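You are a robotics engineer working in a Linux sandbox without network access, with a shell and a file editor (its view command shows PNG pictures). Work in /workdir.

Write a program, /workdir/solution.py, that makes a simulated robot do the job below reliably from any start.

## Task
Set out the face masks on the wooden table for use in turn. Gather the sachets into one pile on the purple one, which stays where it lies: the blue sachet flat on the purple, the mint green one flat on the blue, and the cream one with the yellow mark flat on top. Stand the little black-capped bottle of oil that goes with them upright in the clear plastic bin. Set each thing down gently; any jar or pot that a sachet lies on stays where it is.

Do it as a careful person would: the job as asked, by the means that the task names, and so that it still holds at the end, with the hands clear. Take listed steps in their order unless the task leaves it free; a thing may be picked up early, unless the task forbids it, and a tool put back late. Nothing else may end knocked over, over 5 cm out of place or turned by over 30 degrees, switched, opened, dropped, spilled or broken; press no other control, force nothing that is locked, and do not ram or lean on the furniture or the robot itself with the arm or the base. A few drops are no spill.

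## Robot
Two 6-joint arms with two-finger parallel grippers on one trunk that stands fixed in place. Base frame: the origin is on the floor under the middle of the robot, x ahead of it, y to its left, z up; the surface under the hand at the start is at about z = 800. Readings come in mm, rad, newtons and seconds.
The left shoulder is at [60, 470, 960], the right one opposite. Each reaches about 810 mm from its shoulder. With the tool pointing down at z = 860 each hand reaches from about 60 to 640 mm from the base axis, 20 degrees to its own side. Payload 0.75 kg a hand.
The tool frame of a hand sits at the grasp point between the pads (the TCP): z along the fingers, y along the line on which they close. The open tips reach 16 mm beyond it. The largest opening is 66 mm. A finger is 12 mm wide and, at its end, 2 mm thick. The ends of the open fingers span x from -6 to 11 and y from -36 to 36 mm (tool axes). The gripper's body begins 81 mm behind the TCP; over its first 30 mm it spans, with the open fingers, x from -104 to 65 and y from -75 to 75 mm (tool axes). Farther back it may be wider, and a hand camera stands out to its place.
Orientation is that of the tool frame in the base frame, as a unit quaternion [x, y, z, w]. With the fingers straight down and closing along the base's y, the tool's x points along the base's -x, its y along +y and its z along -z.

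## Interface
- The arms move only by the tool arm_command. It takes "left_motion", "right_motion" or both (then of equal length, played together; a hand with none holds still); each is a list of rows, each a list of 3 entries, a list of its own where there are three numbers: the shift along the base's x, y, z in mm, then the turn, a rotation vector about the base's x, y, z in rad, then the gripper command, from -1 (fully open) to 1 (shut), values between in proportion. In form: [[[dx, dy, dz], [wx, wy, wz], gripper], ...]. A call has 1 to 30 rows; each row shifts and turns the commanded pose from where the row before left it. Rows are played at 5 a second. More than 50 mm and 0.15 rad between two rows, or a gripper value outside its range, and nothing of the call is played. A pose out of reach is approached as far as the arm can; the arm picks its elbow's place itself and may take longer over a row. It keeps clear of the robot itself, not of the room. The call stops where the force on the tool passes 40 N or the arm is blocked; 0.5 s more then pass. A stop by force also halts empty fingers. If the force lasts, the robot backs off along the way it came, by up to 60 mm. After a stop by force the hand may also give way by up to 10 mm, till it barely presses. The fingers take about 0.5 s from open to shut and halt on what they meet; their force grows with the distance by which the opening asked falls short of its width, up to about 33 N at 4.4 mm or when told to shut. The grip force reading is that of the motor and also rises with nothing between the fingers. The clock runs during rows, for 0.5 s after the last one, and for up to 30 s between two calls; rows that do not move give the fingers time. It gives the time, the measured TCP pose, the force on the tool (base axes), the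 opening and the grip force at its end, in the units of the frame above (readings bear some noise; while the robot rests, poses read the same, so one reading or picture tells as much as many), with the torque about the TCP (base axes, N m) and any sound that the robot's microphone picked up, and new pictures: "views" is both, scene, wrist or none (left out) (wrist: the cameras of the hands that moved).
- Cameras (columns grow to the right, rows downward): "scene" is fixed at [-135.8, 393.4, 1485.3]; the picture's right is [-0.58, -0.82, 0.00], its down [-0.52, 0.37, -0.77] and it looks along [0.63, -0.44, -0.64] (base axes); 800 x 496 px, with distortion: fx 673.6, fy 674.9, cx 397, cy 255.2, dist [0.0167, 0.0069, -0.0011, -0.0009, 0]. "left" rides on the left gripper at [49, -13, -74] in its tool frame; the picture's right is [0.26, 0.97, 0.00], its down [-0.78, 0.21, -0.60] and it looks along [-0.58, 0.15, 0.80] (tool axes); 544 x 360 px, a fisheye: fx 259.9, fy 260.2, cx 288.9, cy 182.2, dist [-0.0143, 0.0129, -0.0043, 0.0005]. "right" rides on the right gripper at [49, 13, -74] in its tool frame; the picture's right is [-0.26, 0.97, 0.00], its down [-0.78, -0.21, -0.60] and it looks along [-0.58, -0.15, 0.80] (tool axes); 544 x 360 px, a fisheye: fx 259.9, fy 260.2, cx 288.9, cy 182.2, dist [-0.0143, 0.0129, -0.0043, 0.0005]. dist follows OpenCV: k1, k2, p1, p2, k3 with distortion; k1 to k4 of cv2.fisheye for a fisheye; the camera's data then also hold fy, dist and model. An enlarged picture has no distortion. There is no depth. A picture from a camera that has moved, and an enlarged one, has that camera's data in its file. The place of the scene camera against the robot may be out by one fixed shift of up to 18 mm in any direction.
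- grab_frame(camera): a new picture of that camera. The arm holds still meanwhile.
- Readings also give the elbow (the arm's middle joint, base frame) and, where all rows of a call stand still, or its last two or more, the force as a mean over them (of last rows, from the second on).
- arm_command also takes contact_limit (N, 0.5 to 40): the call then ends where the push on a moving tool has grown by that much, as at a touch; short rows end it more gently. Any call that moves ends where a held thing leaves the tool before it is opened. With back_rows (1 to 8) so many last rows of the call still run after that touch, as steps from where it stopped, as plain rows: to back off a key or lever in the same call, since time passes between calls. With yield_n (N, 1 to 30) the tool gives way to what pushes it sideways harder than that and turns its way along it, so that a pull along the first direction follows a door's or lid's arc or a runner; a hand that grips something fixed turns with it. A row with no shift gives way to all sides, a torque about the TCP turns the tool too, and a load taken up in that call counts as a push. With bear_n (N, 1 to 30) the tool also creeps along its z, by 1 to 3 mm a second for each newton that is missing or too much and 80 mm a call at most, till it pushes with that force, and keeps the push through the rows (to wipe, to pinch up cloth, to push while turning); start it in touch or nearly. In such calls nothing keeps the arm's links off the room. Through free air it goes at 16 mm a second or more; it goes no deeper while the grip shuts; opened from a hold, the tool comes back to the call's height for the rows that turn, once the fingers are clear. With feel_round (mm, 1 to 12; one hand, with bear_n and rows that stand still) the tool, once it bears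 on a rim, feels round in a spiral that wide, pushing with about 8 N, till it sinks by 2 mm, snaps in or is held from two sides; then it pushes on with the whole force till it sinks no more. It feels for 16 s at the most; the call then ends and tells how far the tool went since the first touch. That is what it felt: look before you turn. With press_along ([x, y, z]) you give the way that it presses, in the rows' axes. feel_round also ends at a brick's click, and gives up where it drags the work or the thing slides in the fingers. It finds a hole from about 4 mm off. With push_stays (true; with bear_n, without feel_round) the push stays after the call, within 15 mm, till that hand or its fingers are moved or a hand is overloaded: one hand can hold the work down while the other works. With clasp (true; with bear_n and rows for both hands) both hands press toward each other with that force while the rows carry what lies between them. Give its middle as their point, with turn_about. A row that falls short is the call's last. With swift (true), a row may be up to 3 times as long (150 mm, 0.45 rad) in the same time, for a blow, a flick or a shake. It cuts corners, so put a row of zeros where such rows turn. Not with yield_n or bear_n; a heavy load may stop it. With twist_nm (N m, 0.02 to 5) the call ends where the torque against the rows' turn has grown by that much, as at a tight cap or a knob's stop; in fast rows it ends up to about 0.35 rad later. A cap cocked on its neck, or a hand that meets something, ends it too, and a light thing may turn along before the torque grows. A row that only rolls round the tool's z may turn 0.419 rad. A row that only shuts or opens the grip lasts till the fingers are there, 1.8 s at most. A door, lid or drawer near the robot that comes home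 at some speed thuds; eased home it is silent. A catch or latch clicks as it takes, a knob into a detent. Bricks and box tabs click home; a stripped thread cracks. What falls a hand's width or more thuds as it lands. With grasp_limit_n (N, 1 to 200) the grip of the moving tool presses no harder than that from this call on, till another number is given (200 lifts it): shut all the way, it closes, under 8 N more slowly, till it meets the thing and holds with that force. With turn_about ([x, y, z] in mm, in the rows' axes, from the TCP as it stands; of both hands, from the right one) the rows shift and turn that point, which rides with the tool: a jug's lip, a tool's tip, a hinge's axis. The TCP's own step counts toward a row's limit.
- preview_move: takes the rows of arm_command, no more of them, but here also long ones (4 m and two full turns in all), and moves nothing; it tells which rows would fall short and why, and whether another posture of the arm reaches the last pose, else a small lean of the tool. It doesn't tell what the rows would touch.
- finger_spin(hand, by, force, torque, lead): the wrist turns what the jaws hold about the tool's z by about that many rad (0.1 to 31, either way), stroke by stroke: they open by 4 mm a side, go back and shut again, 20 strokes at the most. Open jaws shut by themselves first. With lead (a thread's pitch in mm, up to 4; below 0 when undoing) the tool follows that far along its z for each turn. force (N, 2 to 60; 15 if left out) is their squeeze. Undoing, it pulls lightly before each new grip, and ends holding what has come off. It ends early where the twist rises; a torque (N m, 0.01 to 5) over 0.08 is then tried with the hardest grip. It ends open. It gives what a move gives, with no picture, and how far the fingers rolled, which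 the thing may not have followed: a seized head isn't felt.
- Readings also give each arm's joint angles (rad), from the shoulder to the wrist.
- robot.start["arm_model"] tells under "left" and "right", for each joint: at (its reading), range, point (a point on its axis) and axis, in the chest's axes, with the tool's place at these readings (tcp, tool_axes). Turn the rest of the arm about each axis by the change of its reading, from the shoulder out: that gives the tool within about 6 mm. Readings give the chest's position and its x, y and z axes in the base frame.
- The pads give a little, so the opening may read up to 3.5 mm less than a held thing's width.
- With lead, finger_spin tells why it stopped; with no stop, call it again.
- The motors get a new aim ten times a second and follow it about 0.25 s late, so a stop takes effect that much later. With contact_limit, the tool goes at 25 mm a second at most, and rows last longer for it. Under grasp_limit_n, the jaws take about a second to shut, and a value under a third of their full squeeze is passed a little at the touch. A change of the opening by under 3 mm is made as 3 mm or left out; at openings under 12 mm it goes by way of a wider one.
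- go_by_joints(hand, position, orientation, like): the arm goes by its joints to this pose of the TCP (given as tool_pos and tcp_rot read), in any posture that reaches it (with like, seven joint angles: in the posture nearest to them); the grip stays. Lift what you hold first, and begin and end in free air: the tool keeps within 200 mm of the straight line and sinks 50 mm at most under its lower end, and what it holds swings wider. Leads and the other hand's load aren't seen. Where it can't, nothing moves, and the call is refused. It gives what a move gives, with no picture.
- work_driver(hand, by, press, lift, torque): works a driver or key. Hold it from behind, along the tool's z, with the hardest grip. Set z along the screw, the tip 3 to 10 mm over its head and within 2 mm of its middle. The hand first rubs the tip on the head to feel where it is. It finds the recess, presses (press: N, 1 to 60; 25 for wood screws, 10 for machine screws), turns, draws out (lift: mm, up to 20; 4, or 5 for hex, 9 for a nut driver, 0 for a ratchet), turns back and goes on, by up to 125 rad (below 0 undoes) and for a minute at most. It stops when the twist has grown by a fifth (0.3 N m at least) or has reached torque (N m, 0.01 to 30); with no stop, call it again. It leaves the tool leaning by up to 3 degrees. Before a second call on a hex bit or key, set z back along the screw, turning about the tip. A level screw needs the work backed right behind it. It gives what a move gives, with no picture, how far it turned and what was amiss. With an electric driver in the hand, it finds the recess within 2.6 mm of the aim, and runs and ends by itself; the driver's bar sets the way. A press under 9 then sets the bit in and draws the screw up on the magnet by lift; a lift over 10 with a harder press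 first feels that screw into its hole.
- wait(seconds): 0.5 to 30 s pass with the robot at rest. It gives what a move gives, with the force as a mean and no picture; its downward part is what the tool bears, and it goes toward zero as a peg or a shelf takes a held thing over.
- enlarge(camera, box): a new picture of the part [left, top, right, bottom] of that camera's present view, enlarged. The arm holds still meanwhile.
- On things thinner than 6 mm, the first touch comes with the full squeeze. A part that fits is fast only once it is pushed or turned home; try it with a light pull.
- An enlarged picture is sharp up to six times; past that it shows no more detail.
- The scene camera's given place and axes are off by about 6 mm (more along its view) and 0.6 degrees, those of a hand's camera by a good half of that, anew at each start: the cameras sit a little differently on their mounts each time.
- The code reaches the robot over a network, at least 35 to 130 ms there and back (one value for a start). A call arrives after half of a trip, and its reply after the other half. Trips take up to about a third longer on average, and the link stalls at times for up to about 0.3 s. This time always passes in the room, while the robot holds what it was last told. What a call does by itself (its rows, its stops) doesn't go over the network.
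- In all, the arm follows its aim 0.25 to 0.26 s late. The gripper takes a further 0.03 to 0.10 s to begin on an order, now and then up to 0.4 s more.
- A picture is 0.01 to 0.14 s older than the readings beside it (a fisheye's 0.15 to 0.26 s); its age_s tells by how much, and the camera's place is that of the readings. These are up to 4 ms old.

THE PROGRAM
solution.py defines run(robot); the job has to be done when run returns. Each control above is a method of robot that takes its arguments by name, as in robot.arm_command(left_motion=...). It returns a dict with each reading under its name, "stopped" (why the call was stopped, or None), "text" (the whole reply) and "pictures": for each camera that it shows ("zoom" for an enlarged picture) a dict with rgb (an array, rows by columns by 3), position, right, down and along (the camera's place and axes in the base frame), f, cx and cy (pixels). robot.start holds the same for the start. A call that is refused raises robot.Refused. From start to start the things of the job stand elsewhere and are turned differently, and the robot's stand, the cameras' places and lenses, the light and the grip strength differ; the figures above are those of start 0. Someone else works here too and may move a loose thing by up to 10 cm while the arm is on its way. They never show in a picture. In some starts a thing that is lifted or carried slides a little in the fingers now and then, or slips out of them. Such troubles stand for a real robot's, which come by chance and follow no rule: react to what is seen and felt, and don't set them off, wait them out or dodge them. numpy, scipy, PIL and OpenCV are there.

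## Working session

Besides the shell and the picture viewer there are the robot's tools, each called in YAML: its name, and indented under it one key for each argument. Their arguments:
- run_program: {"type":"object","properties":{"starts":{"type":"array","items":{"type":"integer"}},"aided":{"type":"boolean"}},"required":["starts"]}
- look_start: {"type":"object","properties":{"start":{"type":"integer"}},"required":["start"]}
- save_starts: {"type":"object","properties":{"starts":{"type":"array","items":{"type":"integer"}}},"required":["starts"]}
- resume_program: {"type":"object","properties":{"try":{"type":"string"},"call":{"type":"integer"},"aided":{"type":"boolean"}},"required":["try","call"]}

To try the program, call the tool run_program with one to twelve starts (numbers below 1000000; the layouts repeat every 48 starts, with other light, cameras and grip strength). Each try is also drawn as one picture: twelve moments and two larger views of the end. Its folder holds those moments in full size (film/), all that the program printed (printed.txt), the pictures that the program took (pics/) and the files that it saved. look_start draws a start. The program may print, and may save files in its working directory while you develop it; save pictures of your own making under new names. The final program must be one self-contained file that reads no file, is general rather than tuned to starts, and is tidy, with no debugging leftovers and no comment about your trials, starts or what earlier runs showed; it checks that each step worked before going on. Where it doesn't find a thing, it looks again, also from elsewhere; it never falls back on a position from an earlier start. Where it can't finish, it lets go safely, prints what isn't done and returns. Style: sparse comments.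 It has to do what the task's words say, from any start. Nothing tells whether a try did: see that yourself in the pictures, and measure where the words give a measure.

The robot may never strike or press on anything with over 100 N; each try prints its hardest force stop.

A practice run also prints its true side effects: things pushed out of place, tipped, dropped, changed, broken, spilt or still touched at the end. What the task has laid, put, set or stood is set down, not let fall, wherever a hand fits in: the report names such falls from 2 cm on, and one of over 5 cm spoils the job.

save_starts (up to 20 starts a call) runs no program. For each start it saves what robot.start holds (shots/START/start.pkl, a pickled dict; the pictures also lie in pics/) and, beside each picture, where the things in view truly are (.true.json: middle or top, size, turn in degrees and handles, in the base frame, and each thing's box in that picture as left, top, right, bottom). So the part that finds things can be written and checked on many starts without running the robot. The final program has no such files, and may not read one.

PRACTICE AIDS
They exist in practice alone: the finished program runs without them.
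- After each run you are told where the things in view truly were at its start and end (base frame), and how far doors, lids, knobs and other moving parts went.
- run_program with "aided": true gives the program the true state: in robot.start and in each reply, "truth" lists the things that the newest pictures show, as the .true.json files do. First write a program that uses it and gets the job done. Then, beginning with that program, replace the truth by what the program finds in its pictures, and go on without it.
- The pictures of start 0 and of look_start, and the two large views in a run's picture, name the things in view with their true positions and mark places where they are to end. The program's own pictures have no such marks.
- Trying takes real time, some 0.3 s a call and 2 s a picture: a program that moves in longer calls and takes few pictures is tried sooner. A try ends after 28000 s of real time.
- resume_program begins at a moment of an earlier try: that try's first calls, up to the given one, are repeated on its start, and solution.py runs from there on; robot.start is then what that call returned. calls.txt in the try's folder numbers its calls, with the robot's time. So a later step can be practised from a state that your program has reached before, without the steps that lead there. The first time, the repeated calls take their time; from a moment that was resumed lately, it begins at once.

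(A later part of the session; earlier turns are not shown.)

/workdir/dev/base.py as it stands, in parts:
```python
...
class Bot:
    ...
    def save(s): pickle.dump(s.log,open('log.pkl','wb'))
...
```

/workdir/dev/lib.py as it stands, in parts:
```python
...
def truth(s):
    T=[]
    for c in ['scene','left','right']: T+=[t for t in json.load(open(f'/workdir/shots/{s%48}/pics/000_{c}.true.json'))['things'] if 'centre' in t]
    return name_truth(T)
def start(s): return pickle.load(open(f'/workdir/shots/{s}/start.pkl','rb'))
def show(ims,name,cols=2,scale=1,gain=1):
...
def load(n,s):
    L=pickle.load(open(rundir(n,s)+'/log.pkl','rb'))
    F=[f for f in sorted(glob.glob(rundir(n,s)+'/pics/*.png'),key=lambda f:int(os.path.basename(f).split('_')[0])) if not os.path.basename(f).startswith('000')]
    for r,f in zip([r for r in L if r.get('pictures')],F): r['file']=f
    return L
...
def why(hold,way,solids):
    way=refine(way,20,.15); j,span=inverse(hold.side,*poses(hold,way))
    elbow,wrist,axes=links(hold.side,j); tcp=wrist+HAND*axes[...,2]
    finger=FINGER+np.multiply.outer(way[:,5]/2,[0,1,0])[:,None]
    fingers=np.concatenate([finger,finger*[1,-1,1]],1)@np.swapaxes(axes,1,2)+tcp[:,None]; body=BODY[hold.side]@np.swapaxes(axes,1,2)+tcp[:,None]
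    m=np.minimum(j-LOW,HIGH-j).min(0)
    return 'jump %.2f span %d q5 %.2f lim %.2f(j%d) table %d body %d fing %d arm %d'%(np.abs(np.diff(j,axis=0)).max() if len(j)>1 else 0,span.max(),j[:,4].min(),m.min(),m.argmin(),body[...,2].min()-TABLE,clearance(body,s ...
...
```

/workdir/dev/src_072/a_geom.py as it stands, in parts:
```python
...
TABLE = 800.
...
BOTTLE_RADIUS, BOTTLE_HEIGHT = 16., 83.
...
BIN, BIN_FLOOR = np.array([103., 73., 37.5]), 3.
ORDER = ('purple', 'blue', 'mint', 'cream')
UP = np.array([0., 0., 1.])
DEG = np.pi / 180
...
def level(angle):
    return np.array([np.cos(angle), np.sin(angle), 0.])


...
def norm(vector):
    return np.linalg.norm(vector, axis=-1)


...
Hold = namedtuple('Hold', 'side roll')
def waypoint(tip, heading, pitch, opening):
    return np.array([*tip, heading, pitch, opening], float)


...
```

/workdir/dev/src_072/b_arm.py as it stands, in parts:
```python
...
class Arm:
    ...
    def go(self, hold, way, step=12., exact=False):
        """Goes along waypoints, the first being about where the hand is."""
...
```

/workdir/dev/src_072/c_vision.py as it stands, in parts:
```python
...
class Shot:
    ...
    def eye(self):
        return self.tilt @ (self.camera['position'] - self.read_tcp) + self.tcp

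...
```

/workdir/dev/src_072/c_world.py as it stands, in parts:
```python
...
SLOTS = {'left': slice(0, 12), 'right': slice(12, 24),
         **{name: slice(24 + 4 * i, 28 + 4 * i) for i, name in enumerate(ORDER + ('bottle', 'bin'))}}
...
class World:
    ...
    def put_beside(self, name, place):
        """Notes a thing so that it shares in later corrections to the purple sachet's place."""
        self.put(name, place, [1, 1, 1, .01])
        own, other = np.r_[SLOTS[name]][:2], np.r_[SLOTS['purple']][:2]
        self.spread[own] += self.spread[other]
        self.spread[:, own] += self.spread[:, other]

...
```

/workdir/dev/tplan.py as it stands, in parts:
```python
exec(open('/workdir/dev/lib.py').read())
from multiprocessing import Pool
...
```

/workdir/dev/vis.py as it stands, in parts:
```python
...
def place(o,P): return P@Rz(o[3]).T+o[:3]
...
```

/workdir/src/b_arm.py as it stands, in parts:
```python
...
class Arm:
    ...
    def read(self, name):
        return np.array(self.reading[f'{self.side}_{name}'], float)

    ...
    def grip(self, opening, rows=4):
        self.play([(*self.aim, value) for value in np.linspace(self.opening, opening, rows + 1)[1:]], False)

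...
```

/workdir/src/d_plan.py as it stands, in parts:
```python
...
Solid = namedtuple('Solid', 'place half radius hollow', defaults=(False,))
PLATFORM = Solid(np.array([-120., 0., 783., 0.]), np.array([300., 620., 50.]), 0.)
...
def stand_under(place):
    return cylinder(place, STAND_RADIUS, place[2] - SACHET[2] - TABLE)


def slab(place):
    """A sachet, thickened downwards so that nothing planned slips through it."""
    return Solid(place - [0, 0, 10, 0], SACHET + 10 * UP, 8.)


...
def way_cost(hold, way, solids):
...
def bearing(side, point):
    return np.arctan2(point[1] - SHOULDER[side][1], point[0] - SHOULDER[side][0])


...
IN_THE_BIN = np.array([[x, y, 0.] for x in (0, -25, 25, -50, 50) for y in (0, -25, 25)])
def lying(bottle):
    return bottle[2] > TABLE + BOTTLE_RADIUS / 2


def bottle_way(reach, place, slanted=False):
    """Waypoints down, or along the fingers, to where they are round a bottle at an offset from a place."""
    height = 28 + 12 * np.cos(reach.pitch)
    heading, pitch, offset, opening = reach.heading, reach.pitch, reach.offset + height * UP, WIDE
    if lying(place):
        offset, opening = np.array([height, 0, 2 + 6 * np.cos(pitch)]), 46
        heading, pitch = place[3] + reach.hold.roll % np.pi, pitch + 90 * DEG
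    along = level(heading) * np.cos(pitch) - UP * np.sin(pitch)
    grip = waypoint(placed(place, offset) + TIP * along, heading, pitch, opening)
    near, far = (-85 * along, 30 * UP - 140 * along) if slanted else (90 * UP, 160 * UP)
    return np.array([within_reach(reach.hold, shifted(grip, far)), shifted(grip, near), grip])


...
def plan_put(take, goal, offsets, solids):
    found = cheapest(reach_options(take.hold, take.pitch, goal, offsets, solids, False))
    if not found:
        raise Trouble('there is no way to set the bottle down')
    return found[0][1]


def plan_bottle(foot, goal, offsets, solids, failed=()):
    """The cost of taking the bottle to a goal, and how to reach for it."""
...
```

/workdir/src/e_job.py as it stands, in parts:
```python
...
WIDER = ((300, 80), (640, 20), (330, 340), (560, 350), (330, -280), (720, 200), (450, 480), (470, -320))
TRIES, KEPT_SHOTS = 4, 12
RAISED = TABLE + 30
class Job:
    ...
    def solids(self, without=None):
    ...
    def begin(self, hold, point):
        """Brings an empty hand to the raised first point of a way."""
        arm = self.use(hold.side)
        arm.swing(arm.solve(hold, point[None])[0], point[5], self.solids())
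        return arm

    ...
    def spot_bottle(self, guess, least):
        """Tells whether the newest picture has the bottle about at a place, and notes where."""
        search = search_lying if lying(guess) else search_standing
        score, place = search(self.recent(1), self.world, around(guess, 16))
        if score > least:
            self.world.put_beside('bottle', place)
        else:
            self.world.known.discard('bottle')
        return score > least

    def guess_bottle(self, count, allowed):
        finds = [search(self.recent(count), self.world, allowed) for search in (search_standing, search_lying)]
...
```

```bash
cd /workdir; cat runs/056_start5056/printed.txt | tail -4 | cut -c1-200; cat runs/036_start226/printed.txt | tail -5 | cut -c1-200; cat > dev/lowgrip.py <<'E'
exec(open('/workdir/dev/lib.py').read())
import multiprocessing as mp
SRC=open('/workdir/src/d_plan.py').read()
def setup(s):
    W=truth(s); so=[PLATFORM]+[stand_under(W[k]) for k in ORDER[1:]]+[slab(W['purple']+[0,0,15,0]),stand_under(W['purple']+[0,0,15,0]),Solid(np.r_[W['bin'][:2],TABLE+BIN[2],W['bin'][3]],BIN,16.,True)]
    return np.r_[W['bottle'][:2],TABLE,0],np.r_[W['bin'][:2],TABLE+BIN_FLOOR,W['bin'][3]],so
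def one(s):
    foot,goal,so=setup(s); out=[]
    for h in ('28 + 12 * np.cos(reach.pitch)','24 + 8 * np.cos(reach.pitch)','24'):
        exec(SRC.replace('28 + 12 * np.cos(reach.pitch)',h),globals())
        c,r=plan_bottle(foot,goal,IN_THE_BIN,so)
        if r is None: out.append('   none        '); continue
        p=plan_put(r,goal,IN_THE_BIN,so); w=why(r.hold,bottle_way(p,goal),so).split()
        out.append('%5.1f %s p%d b%2s f%2s'%(c,r.hold.side[0],round(r.pitch/DEG),w[w.index('body')+1],w[w.index('fing')+1]))
    return '%2d %s | '%(s,foot[:2].round())+' | '.join(out)
with mp.Pool(8) as P: print('\n'.join(P.map(one,range(48))))
E
OMP_NUM_THREADS=1 OPENBLAS_NUM_THREADS=1 python dev/lowgrip.py
```

```text
bottle r p60 Setback: the right arm stopped: stopped in row 10 (right hand): the held thing left the tool; the commanded pose is now the measured one
@151 
bottle r p72 w30.4 w30.1 dz27 Done: the sachets are piled and the bottle stands in the bin.
M246
bottle l p60 Setback: the bottle is not where it was
@220 
bottle l p85 Setback: the fingers are not well round the bottle
@254 Not done: the bottle does not stand in the bin
M247
 0 [400.  64.] |   9.3 r p72 b14 f22 |  11.6 r p72 b 8 f 9 |  12.8 r p72 b12 f 9
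 1 [400.  49.] |   5.4 r p72 b14 f21 |   8.4 r p72 b 8 f 8 |   8.8 r p72 b21 f17
 2 [400.  64.] |   9.3 r p72 b14 f20 |  12.0 r p72 b 8 f18 |  13.2 r p72 b 6 f 6
 3 [350.  66.] |   5.1 r p72 b14 f19 |   8.5 r p72 b22 f15 |   8.6 r p72 b20 f15
 4 [450.  66.] |  13.3 r p60 b 5 f11 |  14.1 r p60 b11 f12 |  16.3 r p60 b 8 f12
 5 [348. -10.] |   1.2 r p85 b25 f26 |   1.3 r p85 b20 f25 |   1.3 r p85 b20 f25
 6 [400. 124.] |  20.0 r p50 b 8 f11 |  25.2 r p60 b10 f11 |  28.4 r p60 b 6 f11
 7 [284. -60.] |   3.4 r p85 b25 f29 |   3.4 r p85 b20 f28 |   3.3 r p85 b20 f17
 8 [400. 119.] |  19.1 r p50 b 8 f 8 |  21.7 r p60 b10 f 8 |  23.5 r p60 b 6 f 8
 9 [400.  56.] |   6.6 r p72 b14 f20 |   9.6 r p72 b 8 f18 |  11.0 r p72 b 6 f 7
10 [450. 149.] |  43.5 l p40 b 5 f-2 |    none         |    none        
11 [450. 120.] |  25.6 r p50 b 8 f 7 |  48.0 r p50 b 5 f-1 |    none        
12 [400.  -8.] |   1.8 r p85 b25 f28 |   1.9 r p85 b20 f27 |   2.0 r p85 b20 f27
13 [400. 119.] |  19.0 r p50 b 8 f10 |  20.2 r p60 b10 f10 |  23.4 r p60 b 6 f10
14 [400.  82.] |  13.2 r p60 b 5 f 5 |  15.9 r p60 b10 f 5 |  16.0 r p60 b 6 f 5
15 [350.  25.] |   1.7 r p85 b25 f18 |   1.7 r p85 b21 f18 |   1.7 r p85 b20 f18
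16 [400.  70.] |  11.9 r p72 b13 f14 |  12.8 r p60 b10 f11 |  13.2 r p72 b14 f11
17 [350. -28.] |   1.0 r p85 b25 f23 |   1.0 r p85 b20 f22 |   1.1 r p85 b20 f22
18 [400. 103.] |  13.4 r p60 b 5 f10 |  16.6 r p60 b10 f 8 |  17.7 r p60 b 7 f 6
19 [308. -60.] |   1.2 r p85 b25 f18 |   1.3 r p85 b20 f18 |   1.3 r p85 b20 f18
20 [344. -10.] |   1.2 r p85 b25 f18 |   1.2 r p85 b21 f17 |   1.2 r p85 b20 f17
21 [400.  69.] |  11.6 r p72 b14 f20 |  14.2 r p72 b 8 f18 |  15.5 r p72 b 6 f 7
22 [336. -10.] |   0.6 r p85 b25 f18 |   0.6 r p85 b20 f18 |   0.6 r p85 b20 f18
23 [348. -10.] |   1.8 r p85 b25 f19 |   1.9 r p85 b20 f19 |   1.9 r p85 b20 f19
24 [350.  19.] |   2.6 r p85 b25 f23 |   2.6 r p85 b20 f23 |   2.7 r p85 b20 f23
25 [400.  31.] |   4.5 r p72 b13 f16 |   7.8 r p72 b 8 f13 |   8.2 r p72 b21 f18
26 [400. 149.] |  26.2 r p50 b 8 f 9 |  34.6 l p60 b 4 f-2 |  36.4 l p60 b 6 f-2
27 [400.  53.] |   4.8 r p72 b13 f14 |   7.7 r p72 b 8 f12 |   8.2 r p72 b21 f20
28 [ 350. -106.] |   1.1 r p85 b25 f20 |   1.1 r p85 b20 f19 |   1.1 r p85 b20 f19
29 [450.  49.] |  13.0 r p60 b 5 f12 |  13.1 r p60 b10 f10 |  16.4 r p60 b 6 f10
30 [343. -10.] |   2.2 r p85 b25 f19 |   2.2 r p85 b21 f19 |   2.2 r p85 b20 f19
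31 [300. -60.] |   2.0 r p85 b25 f20 |   2.0 r p85 b21 f20 |   2.0 r p85 b20 f20
32 [400. 110.] |  16.2 r p60 b 5 f 9 |  18.5 r p60 b10 f 7 |  19.3 r p60 b 6 f 7
33 [400.   1.] |   2.6 r p85 b25 f22 |   2.3 r p85 b20 f21 |   2.3 r p85 b20 f21
34 [450. 121.] |  31.0 r p50 b 8 f 6 |  51.4 r p50 b 6 f-2 |    none        
35 [283. -10.] |   1.9 r p85 b25 f23 |   1.9 r p85 b20 f23 |   2.0 r p85 b20 f23
36 [350. 169.] |  13.1 l p72 b14 f12 |  14.0 l p72 b 7 f 6 |  15.1 l p72 b 5 f 5
37 [400.  74.] |  11.4 r p60 b16 f11 |  12.1 r p60 b10 f11 |  15.2 r p72 b14 f11
38 [400.  63.] |   8.4 r p72 b13 f15 |  10.9 r p72 b 8 f12 |  10.8 r p72 b14 f11
39 [348. -10.] |   1.4 r p85 b25 f19 |   1.5 r p85 b21 f19 |   1.5 r p85 b20 f19
40 [ 350. -117.] |   1.0 r p85 b25 f23 |   1.0 r p85 b20 f23 |   1.1 r p85 b20 f23
41 [383. -60.] |   0.2 r p85 b25 f34 |   0.3 r p85 b20 f34 |   0.3 r p85 b20 f34
42 [400. 155.] |  31.1 r p50 b 8 f 8 |  50.4 r p50 b 5 f-1 |  55.7 r p50 b 5 f-2
43 [450. 121.] |  38.7 l p50 b 4 f-1 |  49.3 r p50 b 8 f-2 |  58.5 r p50 b 4 f-2
44 [450.  64.] |  13.4 r p60 b 4 f 7 |  14.8 r p60 b10 f 7 |  15.4 r p60 b 6 f 7
45 [350.  25.] |   1.3 r p85 b25 f19 |   1.2 r p85 b20 f19 |   1.2 r p85 b20 f19
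46 [400. 101.] |  13.8 r p60 b 5 f11 |  14.5 r p60 b10 f 9 |  17.1 r p60 b 6 f 9
47 [350. 182.] |  35.5 l p60 b 6 f-1 |  37.1 l p60 b 7 f-1 |  37.1 l p60 b 5 f-1
```

```bash
cd /workdir; python - <<'E'
exec(open('dev/lib.py').read())
L=load(88,538)
def pr(a,b):
  for r in L:
    if not a<=r['n']<=b: continue
    if r['call']=='mark':
        if r['tag']=='look': print('   look',r['side'],'bottle est',r['mean'][SLOTS['bottle']][:3],'off',r['mean'][SLOTS[r['side']]][:6]*57.3,'slack',r['slack'][:3])
        continue
    if 'right_tool_pos' not in r: continue
    T=[t for t in r.get('truth') or [] if t['name']=='oil dropper bottle']
    m=r['kw'].get('right_motion') or []
    print(r['n'],r['call'][:4],len(m),np.sum([x[0] for x in m],0) if m else '',r['right_tool_pos'],r['right_width'],r['right_ft_force'],[(t['centre'],t['tilt']) for t in T if 'centre' in t][:1],(r.get('stopped') or '')[:20])
pr(184,198); print(); pr(283,297)
ims=[cv2.imread(r['file'])[:,:,::-1] for r in L if r.get('file') and (184<=r['n']<=196 or 270<=r['n']<=302)]
print(len(ims)); show(ims[:6],'a',cols=3,scale=.8,gain=1.3)
E
```

```text
184 arm_ 23 [  -2.3   605.05 -128.32] [281.4, 61.3, 971.3] 57.1 [-3.8, -21.0, -1.9] [([368.0, 80.0, 840.0], 0)] 
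185 wait 0  [280.9, 62.4, 971.3] 57.1 [-3.9, -20.1, -1.8] [([368.0, 80.0, 840.0], 0)] 
   look right bottle est [372.51  84.98 800.  ] off [-0.19 -0.11 -0.37  0.24  0.48  1.82] slack [0.08 0.18 0.29]
187 arm_ 11 [ 42.72   8.34 -73.72] [320.8, 70.6, 898.2] 57.1 [-5.7, -20.9, 2.6] [([368.0, 80.0, 840.0], 0)] 
188 arm_ 1 [ 0.86 -1.89 -3.65] [323.1, 72.6, 899.2] 57.1 [-0.7, 3.1, 5.3] [([368.0, 80.0, 840.0], 0)] 
189 arm_ 1 [-0.64 -3.74 -3.37] [323.2, 70.4, 896.0] 57.1 [0.5, 3.1, 3.8] [([368.0, 80.0, 840.0], 0)] 
190 wait 0  [323.4, 70.0, 895.3] 57.1 [-0.9, -1.0, 3.2] [([368.0, 80.0, 840.0], 0)] 
   look right bottle est [377.51  85.04 800.  ] off [-0.19 -0.13 -0.41  0.27  0.57  1.83] slack [ 0.14 -0.39  0.28]
192 arm_ 11 [ 58.31  20.63 -59.26] [381.5, 85.2, 831.0] 57.1 [-9.4, -23.6, 4.6] [([368.0, 80.0, 840.0], 0)] 
193 arm_ 1 [-1.52  3.2  21.71] [381.0, 86.4, 830.7] 57.1 [2.7, 6.6, -6.2] [([368.0, 80.0, 840.0], 0)] 
194 arm_ 4 [0. 0. 0.] [380.5, 86.6, 830.7] 38.0 [1.8, 3.5, -5.9] [([368.0, 80.0, 840.0], 0)] 
195 arm_ 4 [0. 0. 0.] [381.0, 87.0, 831.6] 27.8 [2.4, 7.8, -5.1] [([368.0, 80.0, 840.0], 0)] 
196 wait 0  [381.0, 87.1, 832.0] 27.8 [2.6, 7.1, -6.0] [([368.0, 80.0, 840.0], 0)] 
197 arm_ 6 [0. 0. 0.] [381.6, 87.2, 832.8] 58.0 [6.0, 15.9, -5.3] [([368.0, 80.0, 840.0], 0)] 
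198 arm_ 17 [  0.    0.  168.5] [382.1, 91.6, 1005.8] 58.0 [-5.9, -17.0, -7.3] [([368.0, 80.0, 840.0], 0)] 

283 arm_ 3 [  0.07  -0.81 -10.21] [581.3, -129.2, 861.2] 30.2 [-23.9, -16.3, -1.0] [([574.0, -132.0, 872.0], 1)] 
284 arm_ 3 [ -0.04  -0.89 -10.5 ] [582.2, -129.9, 854.4] 30.2 [-11.0, -10.5, 1.5] [([575.0, -133.0, 864.0], 0)] 
285 arm_ 3 [-0.62  0.93 -7.  ] [581.9, -129.5, 847.7] 30.2 [-10.8, -6.7, 1.7] [([574.0, -132.0, 858.0], 1)] 
286 arm_ 3 [-0.62  0.93 -7.  ] [583.5, -127.0, 842.9] 30.2 [4.0, 2.5, 5.2] [([576.0, -130.0, 853.0], 0)] 
287 arm_ 3 [ 0.37 -0.59 -7.  ] [581.8, -128.2, 833.1] 30.2 [-12.8, -10.0, 1.4] [([574.0, -131.0, 843.0], 1)] 
288 arm_ 3 [ 0.37 -0.59 -7.  ] [582.6, -127.6, 832.0] 30.4 [15.5, 13.1, 11.5] [([575.0, -130.0, 843.0], 1)] 
289 arm_ 3 [ 0.84 -1.31 -7.  ] [584.1, -126.9, 831.9] 30.2 [10.2, 8.5, 12.3] [([577.0, -130.0, 843.0], 1)] 
290 arm_ 1 [0. 0. 0.] [584.9, -126.8, 832.0] 32.2 [-0.1, -0.9, -0.9] [([576.0, -130.0, 843.0], 0)] 
291 arm_ 6 [0. 0. 0.] [584.3, -127.1, 832.1] 58.3 [-6.8, -4.9, -1.5] [([576.0, -130.0, 843.0], 0)] 
292 arm_ 17 [  0.   0. 130.] [584.4, -128.9, 940.9] 58.3 [-22.5, -15.2, -6.4] [([576.0, -130.0, 843.0], 0)] 
293 arm_ 11 [-91.39 -74.21 121.99] [582.1, -134.8, 955.2] 61.2 [-27.3, -19.1, -7.9] [([576.0, -130.0, 843.0], 0)] stopped in row 3 (ri
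294 arm_ 6 [0. 0. 0.] [581.5, -134.2, 953.8] 57.4 [-20.1, -14.1, -7.4] [([576.0, -130.0, 843.0], 0)] 
295 arm_ 5 [ 0.    0.   48.24] [582.4, -134.5, 981.6] 57.4 [-14.8, -10.5, -2.7] [([576.0, -130.0, 843.0], 0)] 
296 go_b 0  [566.2, -145.4, 959.7] 57.4 [31.0, 21.5, 5.0] [([576.0, -130.0, 843.0], 0)] 
297 arm_ 9 [-65.36 -35.47  55.66] [502.6, -179.0, 1023.4] 66.1 [18.8, 12.7, 4.6] [([576.0, -130.0, 843.0], 0)] 
5
```

View /workdir/view/a.png

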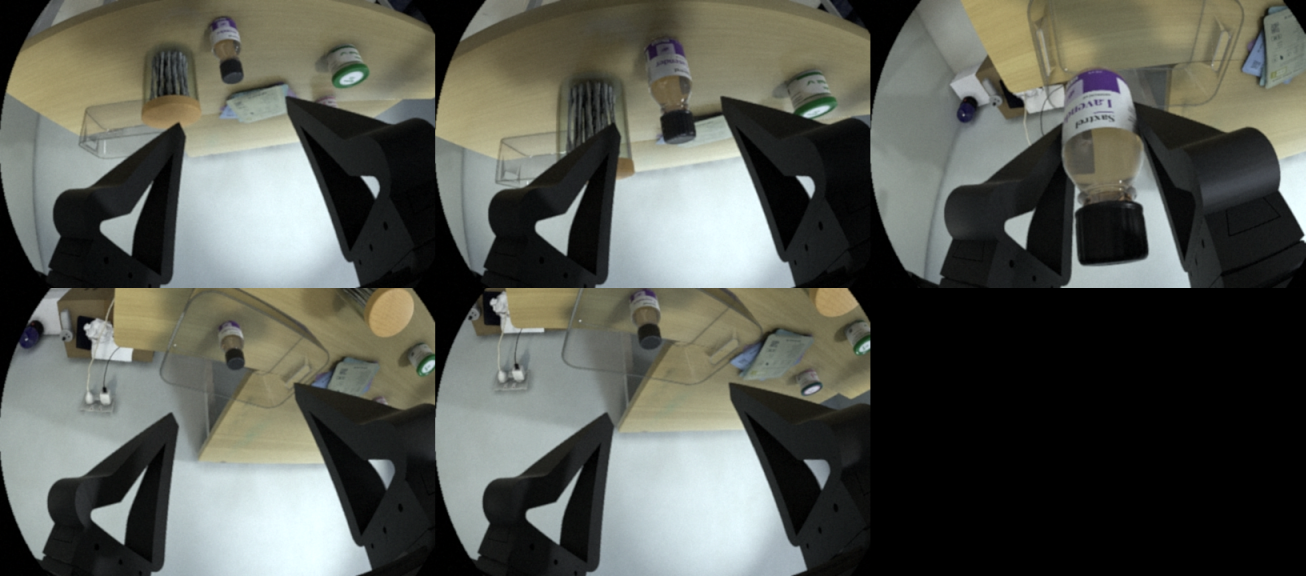

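```bash
cd /workdir; cat > dev/depthstat.py <<'E'
exec(open('/workdir/dev/lib.py').read())
rows=[]
for f in sorted(glob.glob('/workdir/runs/0[4-9]*/log.pkl')):
    try: L=pickle.load(open(f,'rb'))
    except Exception: continue
    looks=[]; last=None; cam=None
    for i,r in enumerate(L):
        if r['call']=='grab_frame': cam=list(r['pictures'].values())[0]; T=r.get('truth')
        if r['call']=='mark' and r['tag']=='look': looks.append((i,r,cam,T))
    for i,r in enumerate(L):
        if r['call']!='arm_command': continue
        sd='left' if 'left_motion' in r['kw'] else 'right'; m=r['kw'][sd+'_motion']
        if len(m)==4 and abs(33*(1-m[-1][2])-38)<.01 and np.abs(m[-1][0]).max()==0:
            k=sum(l[0]<i for l in looks)
            if k>=len(looks) or k<2: continue
            T=[t for t in looks[k-1][3] or [] if t['name']=='oil dropper bottle' and 'centre' in t]
            if not T or T[0].get('tilt',0)>5 or 'mean' not in looks[k][1] or len(looks[k][1]['mean'])!=48: continue
            t=np.array(T[0]['centre']); ax=Rotation.from_quat(r[sd+'_tcp_rot']).as_matrix(); eye=np.array(looks[k-1][2]['position'])
            d=t-eye; d[2]=0; dist=norm(d); d/=dist; pitch=np.degrees(np.arcsin(-ax[2,2]))
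            e=[(looks[j][1]['mean'][SLOTS['bottle']][:3]-t)@d for j in (k-2,k-1,k)]
            rows.append([round(pitch/6.)*6,ax[2,0]>0,np.degrees(np.arctan2(eye[2]-874,dist)),*e,(np.array(r[sd+'_tool_pos'])-t)@d,r[sd+'_tool_pos'][2]-800,int(f.split('/')[-2][:3]),int(f.split('start')[1].split('/')[0])])
R=np.array(rows); print(len(R)); np.save('/tmp/depth.npy',R)
for lo,hi in ((30,45),(45,55),(55,66),(66,78),(78,95)):
  for up in (0,1):
    S=R[(R[:,0]>=lo)&(R[:,0]<hi)&((R[:,1]==up)|(lo>75))]
    if len(S) and not(lo>75 and up): print(lo,hi,'camup',up,len(S),'elev %.0f'%S[:,2].mean(),'err find/far/near/tcp, z: mean',S[:,3:8].mean(0).round(1),'sd',S[:,3:8].std(0).round(1),'near-far %.1f+-%.1f'%((S[:,5]-S[:,4]).mean(),(S[:,5]-S[:,4]).std()))
E
python dev/depthstat.py; sed -n 1,110p src/c_vision.py
```

```text
46
45 55 camup 0 1 elev 19 err find/far/near/tcp, z: mean [ 5.3 10.3 15.2 13.5 30.7] sd [0. 0. 0. 0. 0.] near-far 4.9+-0.0
55 66 camup 0 4 elev 31 err find/far/near/tcp, z: mean [-1.2 -1.   0.2  4.6 33.7] sd [0.9 0.8 0.9 3.5 0.9] near-far 1.2+-1.0
55 66 camup 1 1 elev 71 err find/far/near/tcp, z: mean [ 2.9  0.5 -1.6 -1.  24.2] sd [0. 0. 0. 0. 0.] near-far -2.0+-0.0
66 78 camup 0 25 elev 44 err find/far/near/tcp, z: mean [-0.3 -0.2 -0.2  3.  31.7] sd [5.3 5.3 5.1 3.1 3.2] near-far -0.0+-1.9
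66 78 camup 1 2 elev 88 err find/far/near/tcp, z: mean [-1.5 -3.2 -3.6  3.6 29.3] sd [0.4 1.2 0.7 0.3 0.9] near-far -0.4+-0.5
78 95 camup 0 13 elev 61 err find/far/near/tcp, z: mean [-0.2 -0.1 -1.  -0.  27.7] sd [3.5 4.4 4.7 2.7 2.6] near-far -0.9+-1.6


# ---------------------------------------------------------------- seeing

# Colours as log(R/G), log(B/G), counted from the table's wood.
HUES = {'purple': (.04, .50), 'blue': (-.222, .52), 'mint': (-.255, .32), 'cream': (-.12, .20)}
GREY = np.array([-.10, .32])


def project(camera, points):
    axes = np.c_[camera['right'], camera['down'], camera['along']]
    x, y, z = np.moveaxis((points - camera['position']) @ axes, -1, 0)
    radius = np.hypot(x, y) + 1e-9
    angle = np.arctan2(radius, z)
    scale = angle * np.polyval([*camera['dist'][3::-1], 1], angle ** 2) / radius
    return np.stack([camera['f'] * x * scale + camera['cx'], camera['fy'] * y * scale + camera['cy']], -1)


def sample(image, pixels):
    count = pixels.size // 2
    rows = np.zeros((count // 1000 + 1, 1000, 2), np.float32)
    rows.reshape(-1, 2)[:count] = np.clip(pixels.reshape(-1, 2), -9, 9999)
    values = cv2.remap(image, rows, None, cv2.INTER_LINEAR).reshape(-1, *image.shape[2:])
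    return values[:count].reshape(pixels.shape[:-1] + image.shape[2:])


def blank(image, pixels, margin):
    hull = cv2.convexHull(np.clip(pixels, -3000, 3000).reshape(-1, 2).astype(np.int32))
    cv2.fillConvexPoly(image, hull, 0)
    cv2.polylines(image, [hull], True, 0, 2 * margin)


def warmest(hues):
    """The hue of the warmest large area, which in most pictures is the table, whatever the camera's colour cast."""
    warmth = hues[:, 0] - hues[:, 1]
    return np.median(hues[warmth > np.percentile(warmth, 93) - .08], 0)


def outline(half, corner, spacing):
    """Points on the straight sides of a rounded rectangle, and their outward normals."""
    points, normals = [], []
    for axis, sign in product((0, 1), (1, -1)):
        normal, along = sign * np.eye(3)[1 - axis], np.eye(3)[axis]
        for t in np.linspace(-1, 1, int(2 * (half[axis] - corner) / spacing) + 1):
            points.append(normal * half + along * t * (half[axis] - corner))
            normals.append(normal)
    return np.array(points), np.array(normals)


EDGE, EDGE_NORMAL = outline(SACHET, 11, 5.7)
SIDE = np.unique(EDGE_NORMAL, axis=0, return_inverse=True)[1].ravel()
FACE = np.stack(np.meshgrid(np.linspace(-72, 72, 13), np.linspace(-50, 50, 9), 0.), -1).reshape(-1, 3)


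def by_side(values):
    return np.bincount(SIDE, values) / np.bincount(SIDE)


class Shot:
    """A picture from a hand, and where its camera truly was."""

    def __init__(self, camera, arm):
        self.camera, self.side, self.joints, self.members = camera, arm.side, arm.joints, {}
        self.read_tcp, self.read_axes = arm.read_pose()
        self.model_tcp, self.model_axes = forward(self.side, self.joints)
        self.tcp, self.tilt, self.slack = self.read_tcp, np.eye(3), np.zeros(6)
        self.rgb = cv2.GaussianBlur(camera['rgb'].astype(np.float32), (0, 0), .7) + 1
        hue = np.log(self.rgb[..., ::2] / self.rgb[..., 1:2])
        smooth, lit = cv2.blur(hue, (5, 5)), self.rgb[..., 1] > 25
        arm.wood_hues.append(warmest(smooth[lit]))
        table = np.median(arm.wood_hues, 0)
        for _ in range(2):
            wood = lit & (norm(smooth - table) < .1)
            if wood.mean() < .002:
                raise Trouble('a picture shows no table')
            table = np.median(smooth[wood], 0)
        self.hue = hue - table
        self.light = self.rgb[..., 1] / np.median(self.rgb[..., 1][wood])
        row, column = np.indices(wood.shape)
        self.clear = (np.hypot(column - camera['cx'], row - camera['cy']) < 1.05 * camera['f']).astype(np.float32)
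        finger = FINGER * [1.1, 1, 1] + [0, arm.read('width') / 2, 0]
        for sign in (1, -1):
            blank(self.clear, project(camera, finger * [1, sign, 1] @ self.read_axes.T + self.read_tcp), 5)

    def calibrate(self, calibration):
        """Takes joint offsets, and the shift and turn of the camera on its mount."""
        tcp, axes = forward(self.side, self.joints + calibration[:6])
        self.tcp = self.read_tcp + tcp - self.model_tcp + axes @ calibration[6:9] + self.slack[:3]
        self.tilt = turn(self.slack[3:]) @ axes @ turn(calibration[9:]) @ self.model_axes.T

    def member(self, name):
        """How well each pixel has that sachet's colour, which its print draws towards grey."""
        if name not in self.members:
            offset, fade = self.hue - HUES[name], GREY - HUES[name]
            share = np.clip(offset @ fade / (fade @ fade), -.5, .35)
            match = np.clip((.11 - norm(offset - share[..., None] * fade)) / .06, 0, 1)
            self.members[name] = (match * np.clip((self.light - .25) / .15, 0, 1)).astype(np.float32)
        return self.members[name]

    def printed(self, name):
        """Where the colour is that sachet's and bears print, as the floor doesn't."""
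        member, light = self.member(name), np.log(self.light)
        inner = cv2.erode(cv2.blur(member, (5, 5)) * self.clear, np.ones((7, 7)))
        detail = np.abs(cv2.GaussianBlur(light, (0, 0), 1) - cv2.GaussianBlur(light, (0, 0), 3))
        density = cv2.GaussianBlur(detail * inner, (0, 0), 8) / (cv2.GaussianBlur(inner, (0, 0), 8) + .02)
        return member * np.clip(density / .006 - 1, 0, 1)

    def wood(self):
        return (norm(cv2.blur(self.hue, (3, 3))) < .12).astype(np.float32)
```

```bash
cd /workdir; python - <<'E'
f='src/e_job.py'; s=open(f).read()
a="""        if score > least:
            self.world.put_beside('bottle', place)
"""
b="""        if score > least:
            # The flatter the line of sight to the cap, the less it tells about the distance.
            sight = place[:3] + UP * BOTTLE_HEIGHT * (not lying(place)) - self.shots[-1].eye
            ahead, doubt = level(np.arctan2(sight[1], sight[0])), max(1 - 2 * (sight[2] / norm(sight)) ** 2, 0)
            place[:3] -= ahead * doubt * ((place - guess)[:3] @ ahead)
            self.world.put_beside('bottle', place)
"""
assert a in s; open(f,'w').write(s.replace(a,b))
E
cat > dev/topple_bin.py <<'E'


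_sb=Job.stand_bottle
def _stand(self):
    _sb(self)
    if not getattr(self,'toppled',0):
        self.toppled=1
        foot=self.world['bottle']; rng=np.random.default_rng(int(abs(self.arms['left'].robot.start['left_ft_force'][0]*1e3+foot[0]*77+foot[1]*1234)))
        for k in range(60):
            yaw=rng.uniform(0,2*np.pi); hold=Hold('right',0); h=bearing(hold.side,foot)
            P=lambda d,z: waypoint(np.r_[foot[:2],TABLE+z]+d*level(yaw),h,(85-k/3)*DEG,0)
            way=np.array([P(-32,150),P(-32,66),P(22,66),P(22,150)])
            if way_cost(hold,way,self.solids('bottle'))<12: break
        arm=self.begin(hold,way[0]); arm.go(hold,way[:2],exact=True); arm.go(hold,way[1:3],5); arm.go(hold,way[2:]); arm.grip(66)
        print('\nTOPPLE %d'%(yaw/DEG),end=' ')
        _sb(self)
Job.stand_bottle=_stand
_fb=Job.find_bottle
def _find(self):
    r=_fb(self); T=[t for t in TAP.truth or [] if t['name']=='oil dropper bottle']
    mid=r[:3]+(40*level(r[3]) if lying(r) else 40*UP)
    print('[%s %s #%d]'%('L%d'%(r[3]/DEG) if lying(r) else 'S',(mid-T[0]['centre']).round() if T else '?',TAP.n),end=' '); return r
Job.find_bottle=_find
_gb=Job.guess_bottle
def _guess(self,count,allowed):
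    r=_gb(self,count,allowed)
    if getattr(self,'toppled',0) and TAP.n<260: print('g%d%s%.2f'%(count,'L' if lying(r[1]) else 'S',r[0]),end=' ')
    return r
Job.guess_bottle=_guess
TRIES=2
E
dev/mk.sh dev/spy.py dev/justbottle.py dev/topple_bin.py
```

```text
(no output)
```

run_program:
  starts: [5,12,17,22,33,41]
  aided: true

```text
start 5: the program ran to its end; ended at 344 s after 195 calls; force stops 0; side effects: none; picture: runs/091_start5/film.png
truly, at the start (base frame, mm): oil dropper bottle middle [348.0, -10.0, 840.0], turned -90.0 degrees; clear organiser bin top [512.0, -211.0, 803.0], turned 72.0 degrees; face mask sachet middle [318.0, -150.0, 897.0], turned -90.0 degrees; face mask sachet middle [532.0, 44.0, 802.0], turned 176.0 degrees; face mask sachet middle [528.0, 200.0, 855.0], turned -90.0 degrees; face mask sachet middle [328.0, 130.0, 855.0], turned -90.0 degrees; cotton bud pot middle [318.0, -150.0, 847.0], turned -90.0 degrees; lid middle [348.0, -10.0, 874.0], turned -90.0 degrees; clay mask jar middle [328.0, 130.0, 825.0], turned -90.0 degrees; clear organiser bin middle [512.0, -211.0, 837.0], turned 72.0 degrees; face cream jar middle [528.0, 200.0, 825.0], turned -90.0 degrees
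truly, at the end (base frame, mm): oil dropper bottle middle [516.0, -200.0, 843.0], turned 89.0 degrees; clear organiser bin top [507.0, -212.0, 803.0], turned 71.0 degrees; face mask sachet middle [318.0, -150.0, 897.0], turned -90.0 degrees; face mask sachet middle [532.0, 44.0, 802.0], turned 176.0 degrees; face mask sachet middle [528.0, 200.0, 855.0], turned -90.0 degrees; face mask sachet middle [328.0, 130.0, 853.0]; dial middle [-50.0, -720.0, 868.0], turned to 0.0 degrees (shut 0.0, open 355.0)
truly, parts that move: dial turns from 0 (shut) to 355 (open) degrees: 0 at the start, 0 to 0 on the way, 0 at the end
views 7[S [ 4. -2.  0.] #39] 
bottle r p85 w31.3 w31.3 dz-3 [S [ 6. -3. -3.] #74] 
TOPPLE 80 g1L0.68 g3L0.74 [L112 [ 8. -1. -3.] #106] Setback: there is no way to take the bottle to the bin
@106 [L112 [ 8. -1. -3.] #118] 
bottle r p-18 w30.4 w30.6 dz-6 [L184 [5. 1. 1.] #154] 
bottle r p50 w30.6 w30.6 dz-2 [S [ 4. -2. -3.] #194] Done: the sachets are piled and the bottle stands in the bin.
M256

start 12: the program ran to its end; ended at 394 s after 219 calls; force stops 1, the hardest at 40 N; side effects: none; picture: runs/091_start12/film.png
truly, at the start (base frame, mm): oil dropper bottle middle [400.0, -8.0, 840.0], turned -90.0 degrees; clear organiser bin top [521.0, -216.0, 803.0], turned -11.0 degrees; face mask sachet middle [370.0, -148.0, 897.0], turned -90.0 degrees; face mask sachet middle [520.0, 44.0, 802.0], turned 174.0 degrees; face mask sachet middle [580.0, 202.0, 855.0], turned -90.0 degrees; face mask sachet middle [380.0, 132.0, 855.0], turned -90.0 degrees; cotton bud pot middle [370.0, -148.0, 847.0], turned -90.0 degrees; clay mask jar middle [380.0, 132.0, 825.0], turned -90.0 degrees; lid middle [400.0, -8.0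, 874.0], turned -90.0 degrees; clear organiser bin middle [521.0, -216.0, 837.0], turned -11.0 degrees; face cream jar middle [580.0, 202.0, 825.0], turned -90.0 degrees
truly, at the end (base frame, mm): oil dropper bottle middle [504.0, -240.0, 843.0], turned -152.0 degrees; clear organiser bin top [502.0, -243.0, 803.0], turned -17.0 degrees; face mask sachet middle [370.0, -148.0, 897.0], turned -90.0 degrees; face mask sachet middle [520.0, 44.0, 802.0], turned 174.0 degrees; face mask sachet middle [580.0, 202.0, 855.0], turned -90.0 degrees; face mask sachet middle [380.0, 132.0, 855.0], turned -90.0 degrees; lid middle [504.0, -240.0, 877.0], turned -152.0 degrees
views 5[S [10. -2.  0.] #31] 
bottle r p85 w31.1 w31.1 dz-3 [S [ 8. -4. -3.] #66] 
TOPPLE 222 g1L0.76 g3L0.61 [L216 [13. -4. -3.] #98] 
bottle r p25 Setback: the right arm stopped: stopped in row 1 (right hand): the force on the tool passed its limit at 40 N (the readings are from after the stop); the commanded pose is now the measured one
@109 [L224 [ 8. -4. -3.] #125] 
bottle r p25 w31.1 w30.4 dz-16 [S [10. -2.  0.] #161] 
bottle r p85 w31.1 w30.8 dz2 [S [ 8. -5. -3.] #218] Done: the sachets are piled and the bottle stands in the bin.
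M255

start 17: the program ran to its end; ended at 402 s after 226 calls; force stops 0; side effects: none; picture: runs/091_start17/film.png
truly, at the start (base frame, mm): oil dropper bottle middle [350.0, -28.0, 840.0], turned -90.0 degrees; clear organiser bin top [480.0, -218.0, 803.0], turned 0.0 degrees; face mask sachet middle [320.0, -168.0, 897.0], turned -90.0 degrees; face mask sachet middle [536.0, 50.0, 802.0], turned 170.0 degrees; face mask sachet middle [530.0, 182.0, 855.0], turned -90.0 degrees; face mask sachet middle [330.0, 112.0, 855.0], turned -90.0 degrees; cotton bud pot middle [320.0, -168.0, 847.0], turned -90.0 degrees; lid middle [350.0, -28.0, 874.0], turned -90.0 degrees; clear organiser bin middle [480.0, -218.0, 837.0], turned 0.0 degrees; clay mask jar middle [330.0, 112.0, 825.0], turned -90.0 degrees; face cream jar middle [530.0, 182.0, 825.0], turned -90.0 degrees
truly, at the end (base frame, mm): oil dropper bottle middle [485.0, -208.0, 843.0], turned 91.0 degrees; clear organiser bin top [479.0, -210.0, 803.0], turned 0.0 degrees; face mask sachet middle [320.0, -168.0, 897.0], turned -90.0 degrees; face mask sachet middle [536.0, 50.0, 802.0], turned 170.0 degrees; face mask sachet middle [530.0, 182.0, 855.0], turned -90.0 degrees; face mask sachet middle [330.0, 116.0, 853.0]; lid middle [485.0, -208.0, 877.0], turned 91.0 degrees
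views 6[S [5. 8. 0.] #34] 
bottle r p85 w31.1 w30.5 dz-2 [S [13. 14. -3.] #70] 
TOPPLE 113 g1S0.73 g3L0.28 g1L0.75 g3L0.70 [L128 [12. 15. -3.] #115] 
bottle r p0 w29.7 w29.1 dz-6 [L184 [ 7. 11.  1.] #151] 
bottle r p40 w30.5 w30.5 dz-4 [S [ 4. 12.  0.] #188] 
bottle r p85 w30.5 w30.5 dz6 [S [12. 13. -3.] #225] Done: the sachets are piled and the bottle stands in the bin.
M252

start 22: the program ran to its end; ended at 210 s after 129 calls; force stops 0; side effects: oil bottle tipped; picture: runs/091_start22/film.png
truly, at the start (base frame, mm): oil dropper bottle middle [336.0, -10.0, 840.0], turned -90.0 degrees; clear organiser bin top [517.0, -173.0, 803.0], turned 11.0 degrees; face mask sachet middle [306.0, -150.0, 897.0], turned -90.0 degrees; face mask sachet middle [575.0, 52.0, 802.0], turned -58.0 degrees; face mask sachet middle [516.0, 200.0, 855.0], turned -90.0 degrees; face mask sachet middle [316.0, 130.0, 855.0], turned -90.0 degrees; lid middle [336.0, -10.0, 874.0], turned -90.0 degrees; cotton bud pot middle [306.0, -150.0, 847.0], turned -90.0 degrees; clay mask jar middle [316.0, 130.0, 825.0], turned -90.0 degrees; face cream jar middle [516.0, 200.0, 825.0], turned -90.0 degrees; clear organiser bin middle [517.0, -173.0, 837.0], turned 11.0 degrees
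truly, at the end (base frame, mm): oil dropper bottle middle [521.0, -116.0, 819.0], turned 148.0 degrees; clear organiser bin top [517.0, -173.0, 803.0], turned 11.0 degrees; face mask sachet middle [306.0, -150.0, 897.0], turned -90.0 degrees; face mask sachet middle [575.0, 52.0, 802.0], turned -58.0 degrees; face mask sachet middle [516.0, 200.0, 855.0], turned -90.0 degrees; face mask sachet middle [316.0, 130.0, 855.0], turned -90.0 degrees
truly, parts that move: dial turns from 0 (shut) to 355 (open) degrees: 0 at the start, 0 to 0 on the way, 0 at the end
views 7[S [-1. -5.  0.] #37] 
bottle r p85 w31.0 w31.0 dz-3 [S [ 2. -4. -3.] #72] 
TOPPLE 29 g1S0.74 g3L0.30 g1L0.70 g3L0.72 [L56 [ 1. -3. -3.] #116] Setback: there is no way to take the bottle to the bin
@116 [L56 [ 1. -3. -3.] #128] Setback: there is no way to take the bottle to the bin
@128 Not done: bottle
M254

start 33: the program ran to its end; ended at 211 s after 129 calls; force stops 0; side effects: oil bottle tipped; picture: runs/091_start33/film.png
truly, at the start (base frame, mm): oil dropper bottle middle [400.0, 1.0, 840.0], turned -90.0 degrees; clear organiser bin top [520.0, -190.0, 803.0], turned -1.0 degrees; face mask sachet middle [370.0, -139.0, 897.0], turned -90.0 degrees; face mask sachet middle [635.0, 62.0, 802.0], turned -56.0 degrees; face mask sachet middle [580.0, 211.0, 855.0], turned -90.0 degrees; face mask sachet middle [380.0, 141.0, 855.0], turned -90.0 degrees; cotton bud pot middle [370.0, -139.0, 847.0], turned -90.0 degrees; lid middle [400.0, 1.0, 874.0], turned -90.0 degrees; clay mask jar middle [380.0, 141.0, 825.0], turned -90.0 degrees; clear organiser bin middle [520.0, -190.0, 837.0], turned -1.0 degrees; face cream jar middle [580.0, 211.0, 825.0], turned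 -90.0 degrees
truly, at the end (base frame, mm): oil dropper bottle middle [509.0, -137.0, 819.0], turned -163.0 degrees; clear organiser bin top [522.0, -187.0, 803.0], turned -1.0 degrees; face mask sachet middle [370.0, -139.0, 897.0], turned -90.0 degrees; face mask sachet middle [635.0, 62.0, 802.0], turned -56.0 degrees; face mask sachet middle [580.0, 211.0, 855.0], turned -90.0 degrees; face mask sachet middle [380.0, 141.0, 855.0], turned -90.0 degrees
views 5[S [ 0. -4.  0.] #31] 
bottle r p85 w30.6 w30.6 dz-3 [S [ 0. -4. -3.] #66] 
TOPPLE 122 g1S0.72 g3S0.48 g1L0.49 g1L0.70 g3L0.54 [L104 [-1. -2. -3.] #116] Setback: there is no way to take the bottle to the bin
@116 [L104 [ 1. -2. -3.] #128] Setback: there is no way to take the bottle to the bin
@128 Not done: bottle
M251

start 41: the program ran to its end; ended at 425 s after 237 calls; force stops 0; side effects: none; picture: runs/091_start41/film.png
truly, at the start (base frame, mm): oil dropper bottle middle [383.0, -60.0, 840.0], turned -90.0 degrees; clear organiser bin top [526.0, -259.0, 803.0], turned -158.0 degrees; face mask sachet middle [353.0, -200.0, 897.0], turned -90.0 degrees; face mask sachet middle [586.0, -9.0, 802.0], turned -142.0 degrees; face mask sachet middle [563.0, 150.0, 855.0], turned -90.0 degrees; face mask sachet middle [363.0, 80.0, 855.0], turned -90.0 degrees; clay mask jar middle [363.0, 80.0, 825.0], turned -90.0 degrees; lid middle [383.0, -60.0, 874.0], turned -90.0 degrees; cotton bud pot middle [353.0, -200.0, 847.0], turned -90.0 degrees; face cream jar middle [563.0, 150.0, 825.0], turned -90.0 degrees; clear organiser bin middle [526.0, -259.0, 837.0], turned -158.0 degrees
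truly, at the end (base frame, mm): oil dropper bottle middle [373.0, -37.0, 840.0], turned -38.0 degrees; clear organiser bin top [534.0, -261.0, 803.0], turned -156.0 degrees; face mask sachet middle [353.0, -200.0, 897.0], turned -90.0 degrees; face mask sachet middle [586.0, -9.0, 802.0], turned -142.0 degrees; face mask sachet middle [563.0, 150.0, 855.0], turned -90.0 degrees; face mask sachet middle [363.0, 80.0, 855.0], turned -90.0 degrees; cotton bud pot middle [353.0, -200.0, 847.0], turned -90.0 degrees; dial middle [0.0, -770.0, 868.0], turned to 0.0 degrees (shut 0.0, open 355.0)
truly, parts that move: dial turns from 0 (shut) to 355 (open) degrees: 0 at the start, 0 to 0 on the way, 0 at the end
views 7[S [4. 0. 0.] #37] 
bottle r p85 w31.3 w31.3 dz0 [S [ 8.  2. -3.] #72] 
TOPPLE 350 g1L0.74 g3L0.78 [L320 [ 9. -1. -3.] #104] 
bottle r p0 Setback: the right arm stopped: stopped in row 6 (right hand): the held thing left the tool; the commanded pose is now the measured one
@117 g1L0.80 g3L0.78 [L320 [10. -0. -3.] #144] 
bottle r p0 w29.2 w29.2 dz-7 [L184 [6. 5. 1.] #181] 
bottle r p40 w30.6 w30.6 dz-3 [S [3. 2. 0.] #219] 
bottle r p85 Setback: the right arm stopped: stopped in row 7 (right hand): the held thing left the tool; the commanded pose is now the measured one
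@233 Not done: bottle
M256
```

```bash
cd /workdir; cp dev/final_072.py solution.py
```

```text
(no output)
```

```bash
cd /workdir; sed -i 's/^TRIES, KEPT_SHOTS = 4, 12/TRIES, KEPT_SHOTS = 6, 12/' src/e_job.py; python - <<'E'
exec(open('dev/lib.py').read())
ims=[]
for s in (540,548):
    im=cv2.imread(f'runs/072_start{s}/film.png'); print(im.shape); H,W=im.shape[:2]
    ims.append(im[int(H*.58):,:,::-1])
show(ims,'a',cols=1,scale=1200/ims[0].shape[1])
E
cat dev/laystat.py | head -30
```

```text
(1000, 1280, 3)
(1000, 1280, 3)
import glob,re,sys,numpy as np,collections
R=[]
for f in sorted(glob.glob('runs/0*_start*/printed.txt')):
    k,s=map(int,re.findall(r'\d+',f))
    if k<int(sys.argv[1]) or k in (47,48,49): continue
    for m in re.finditer(r'\n(bl|mi|cr) (\w\w) f(\d+) p\d+ (.*?)>([+-]\d+) p(\d+)/(\d+) s(\d+)( o\d+)?.*?\((-?\d+) (-?\d+) t(-?\d+)\)',open(f).read()):
        R.append((k,s,m[1],m[2],int(m[3]),int(m[6]),int(m[7]),int(m[8]),int(m[10]),int(m[11]),int(m[12]),m[4]))
G=collections.defaultdict(list)
for r in R: G[(r[2],'long' if 60<r[4]<120 else 'short',r[5])].append(r[8:10])
for g in sorted(G):
    a=np.array(G[g]); print(g,len(a),np.percentile(a[:,0],[0,10,50,90,100]).round(),np.percentile(a[:,1],[0,50,100]).round())
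for r in R:
    if r[8]<-10 or abs(r[9])>12 or r[8]>17: print(r)
```

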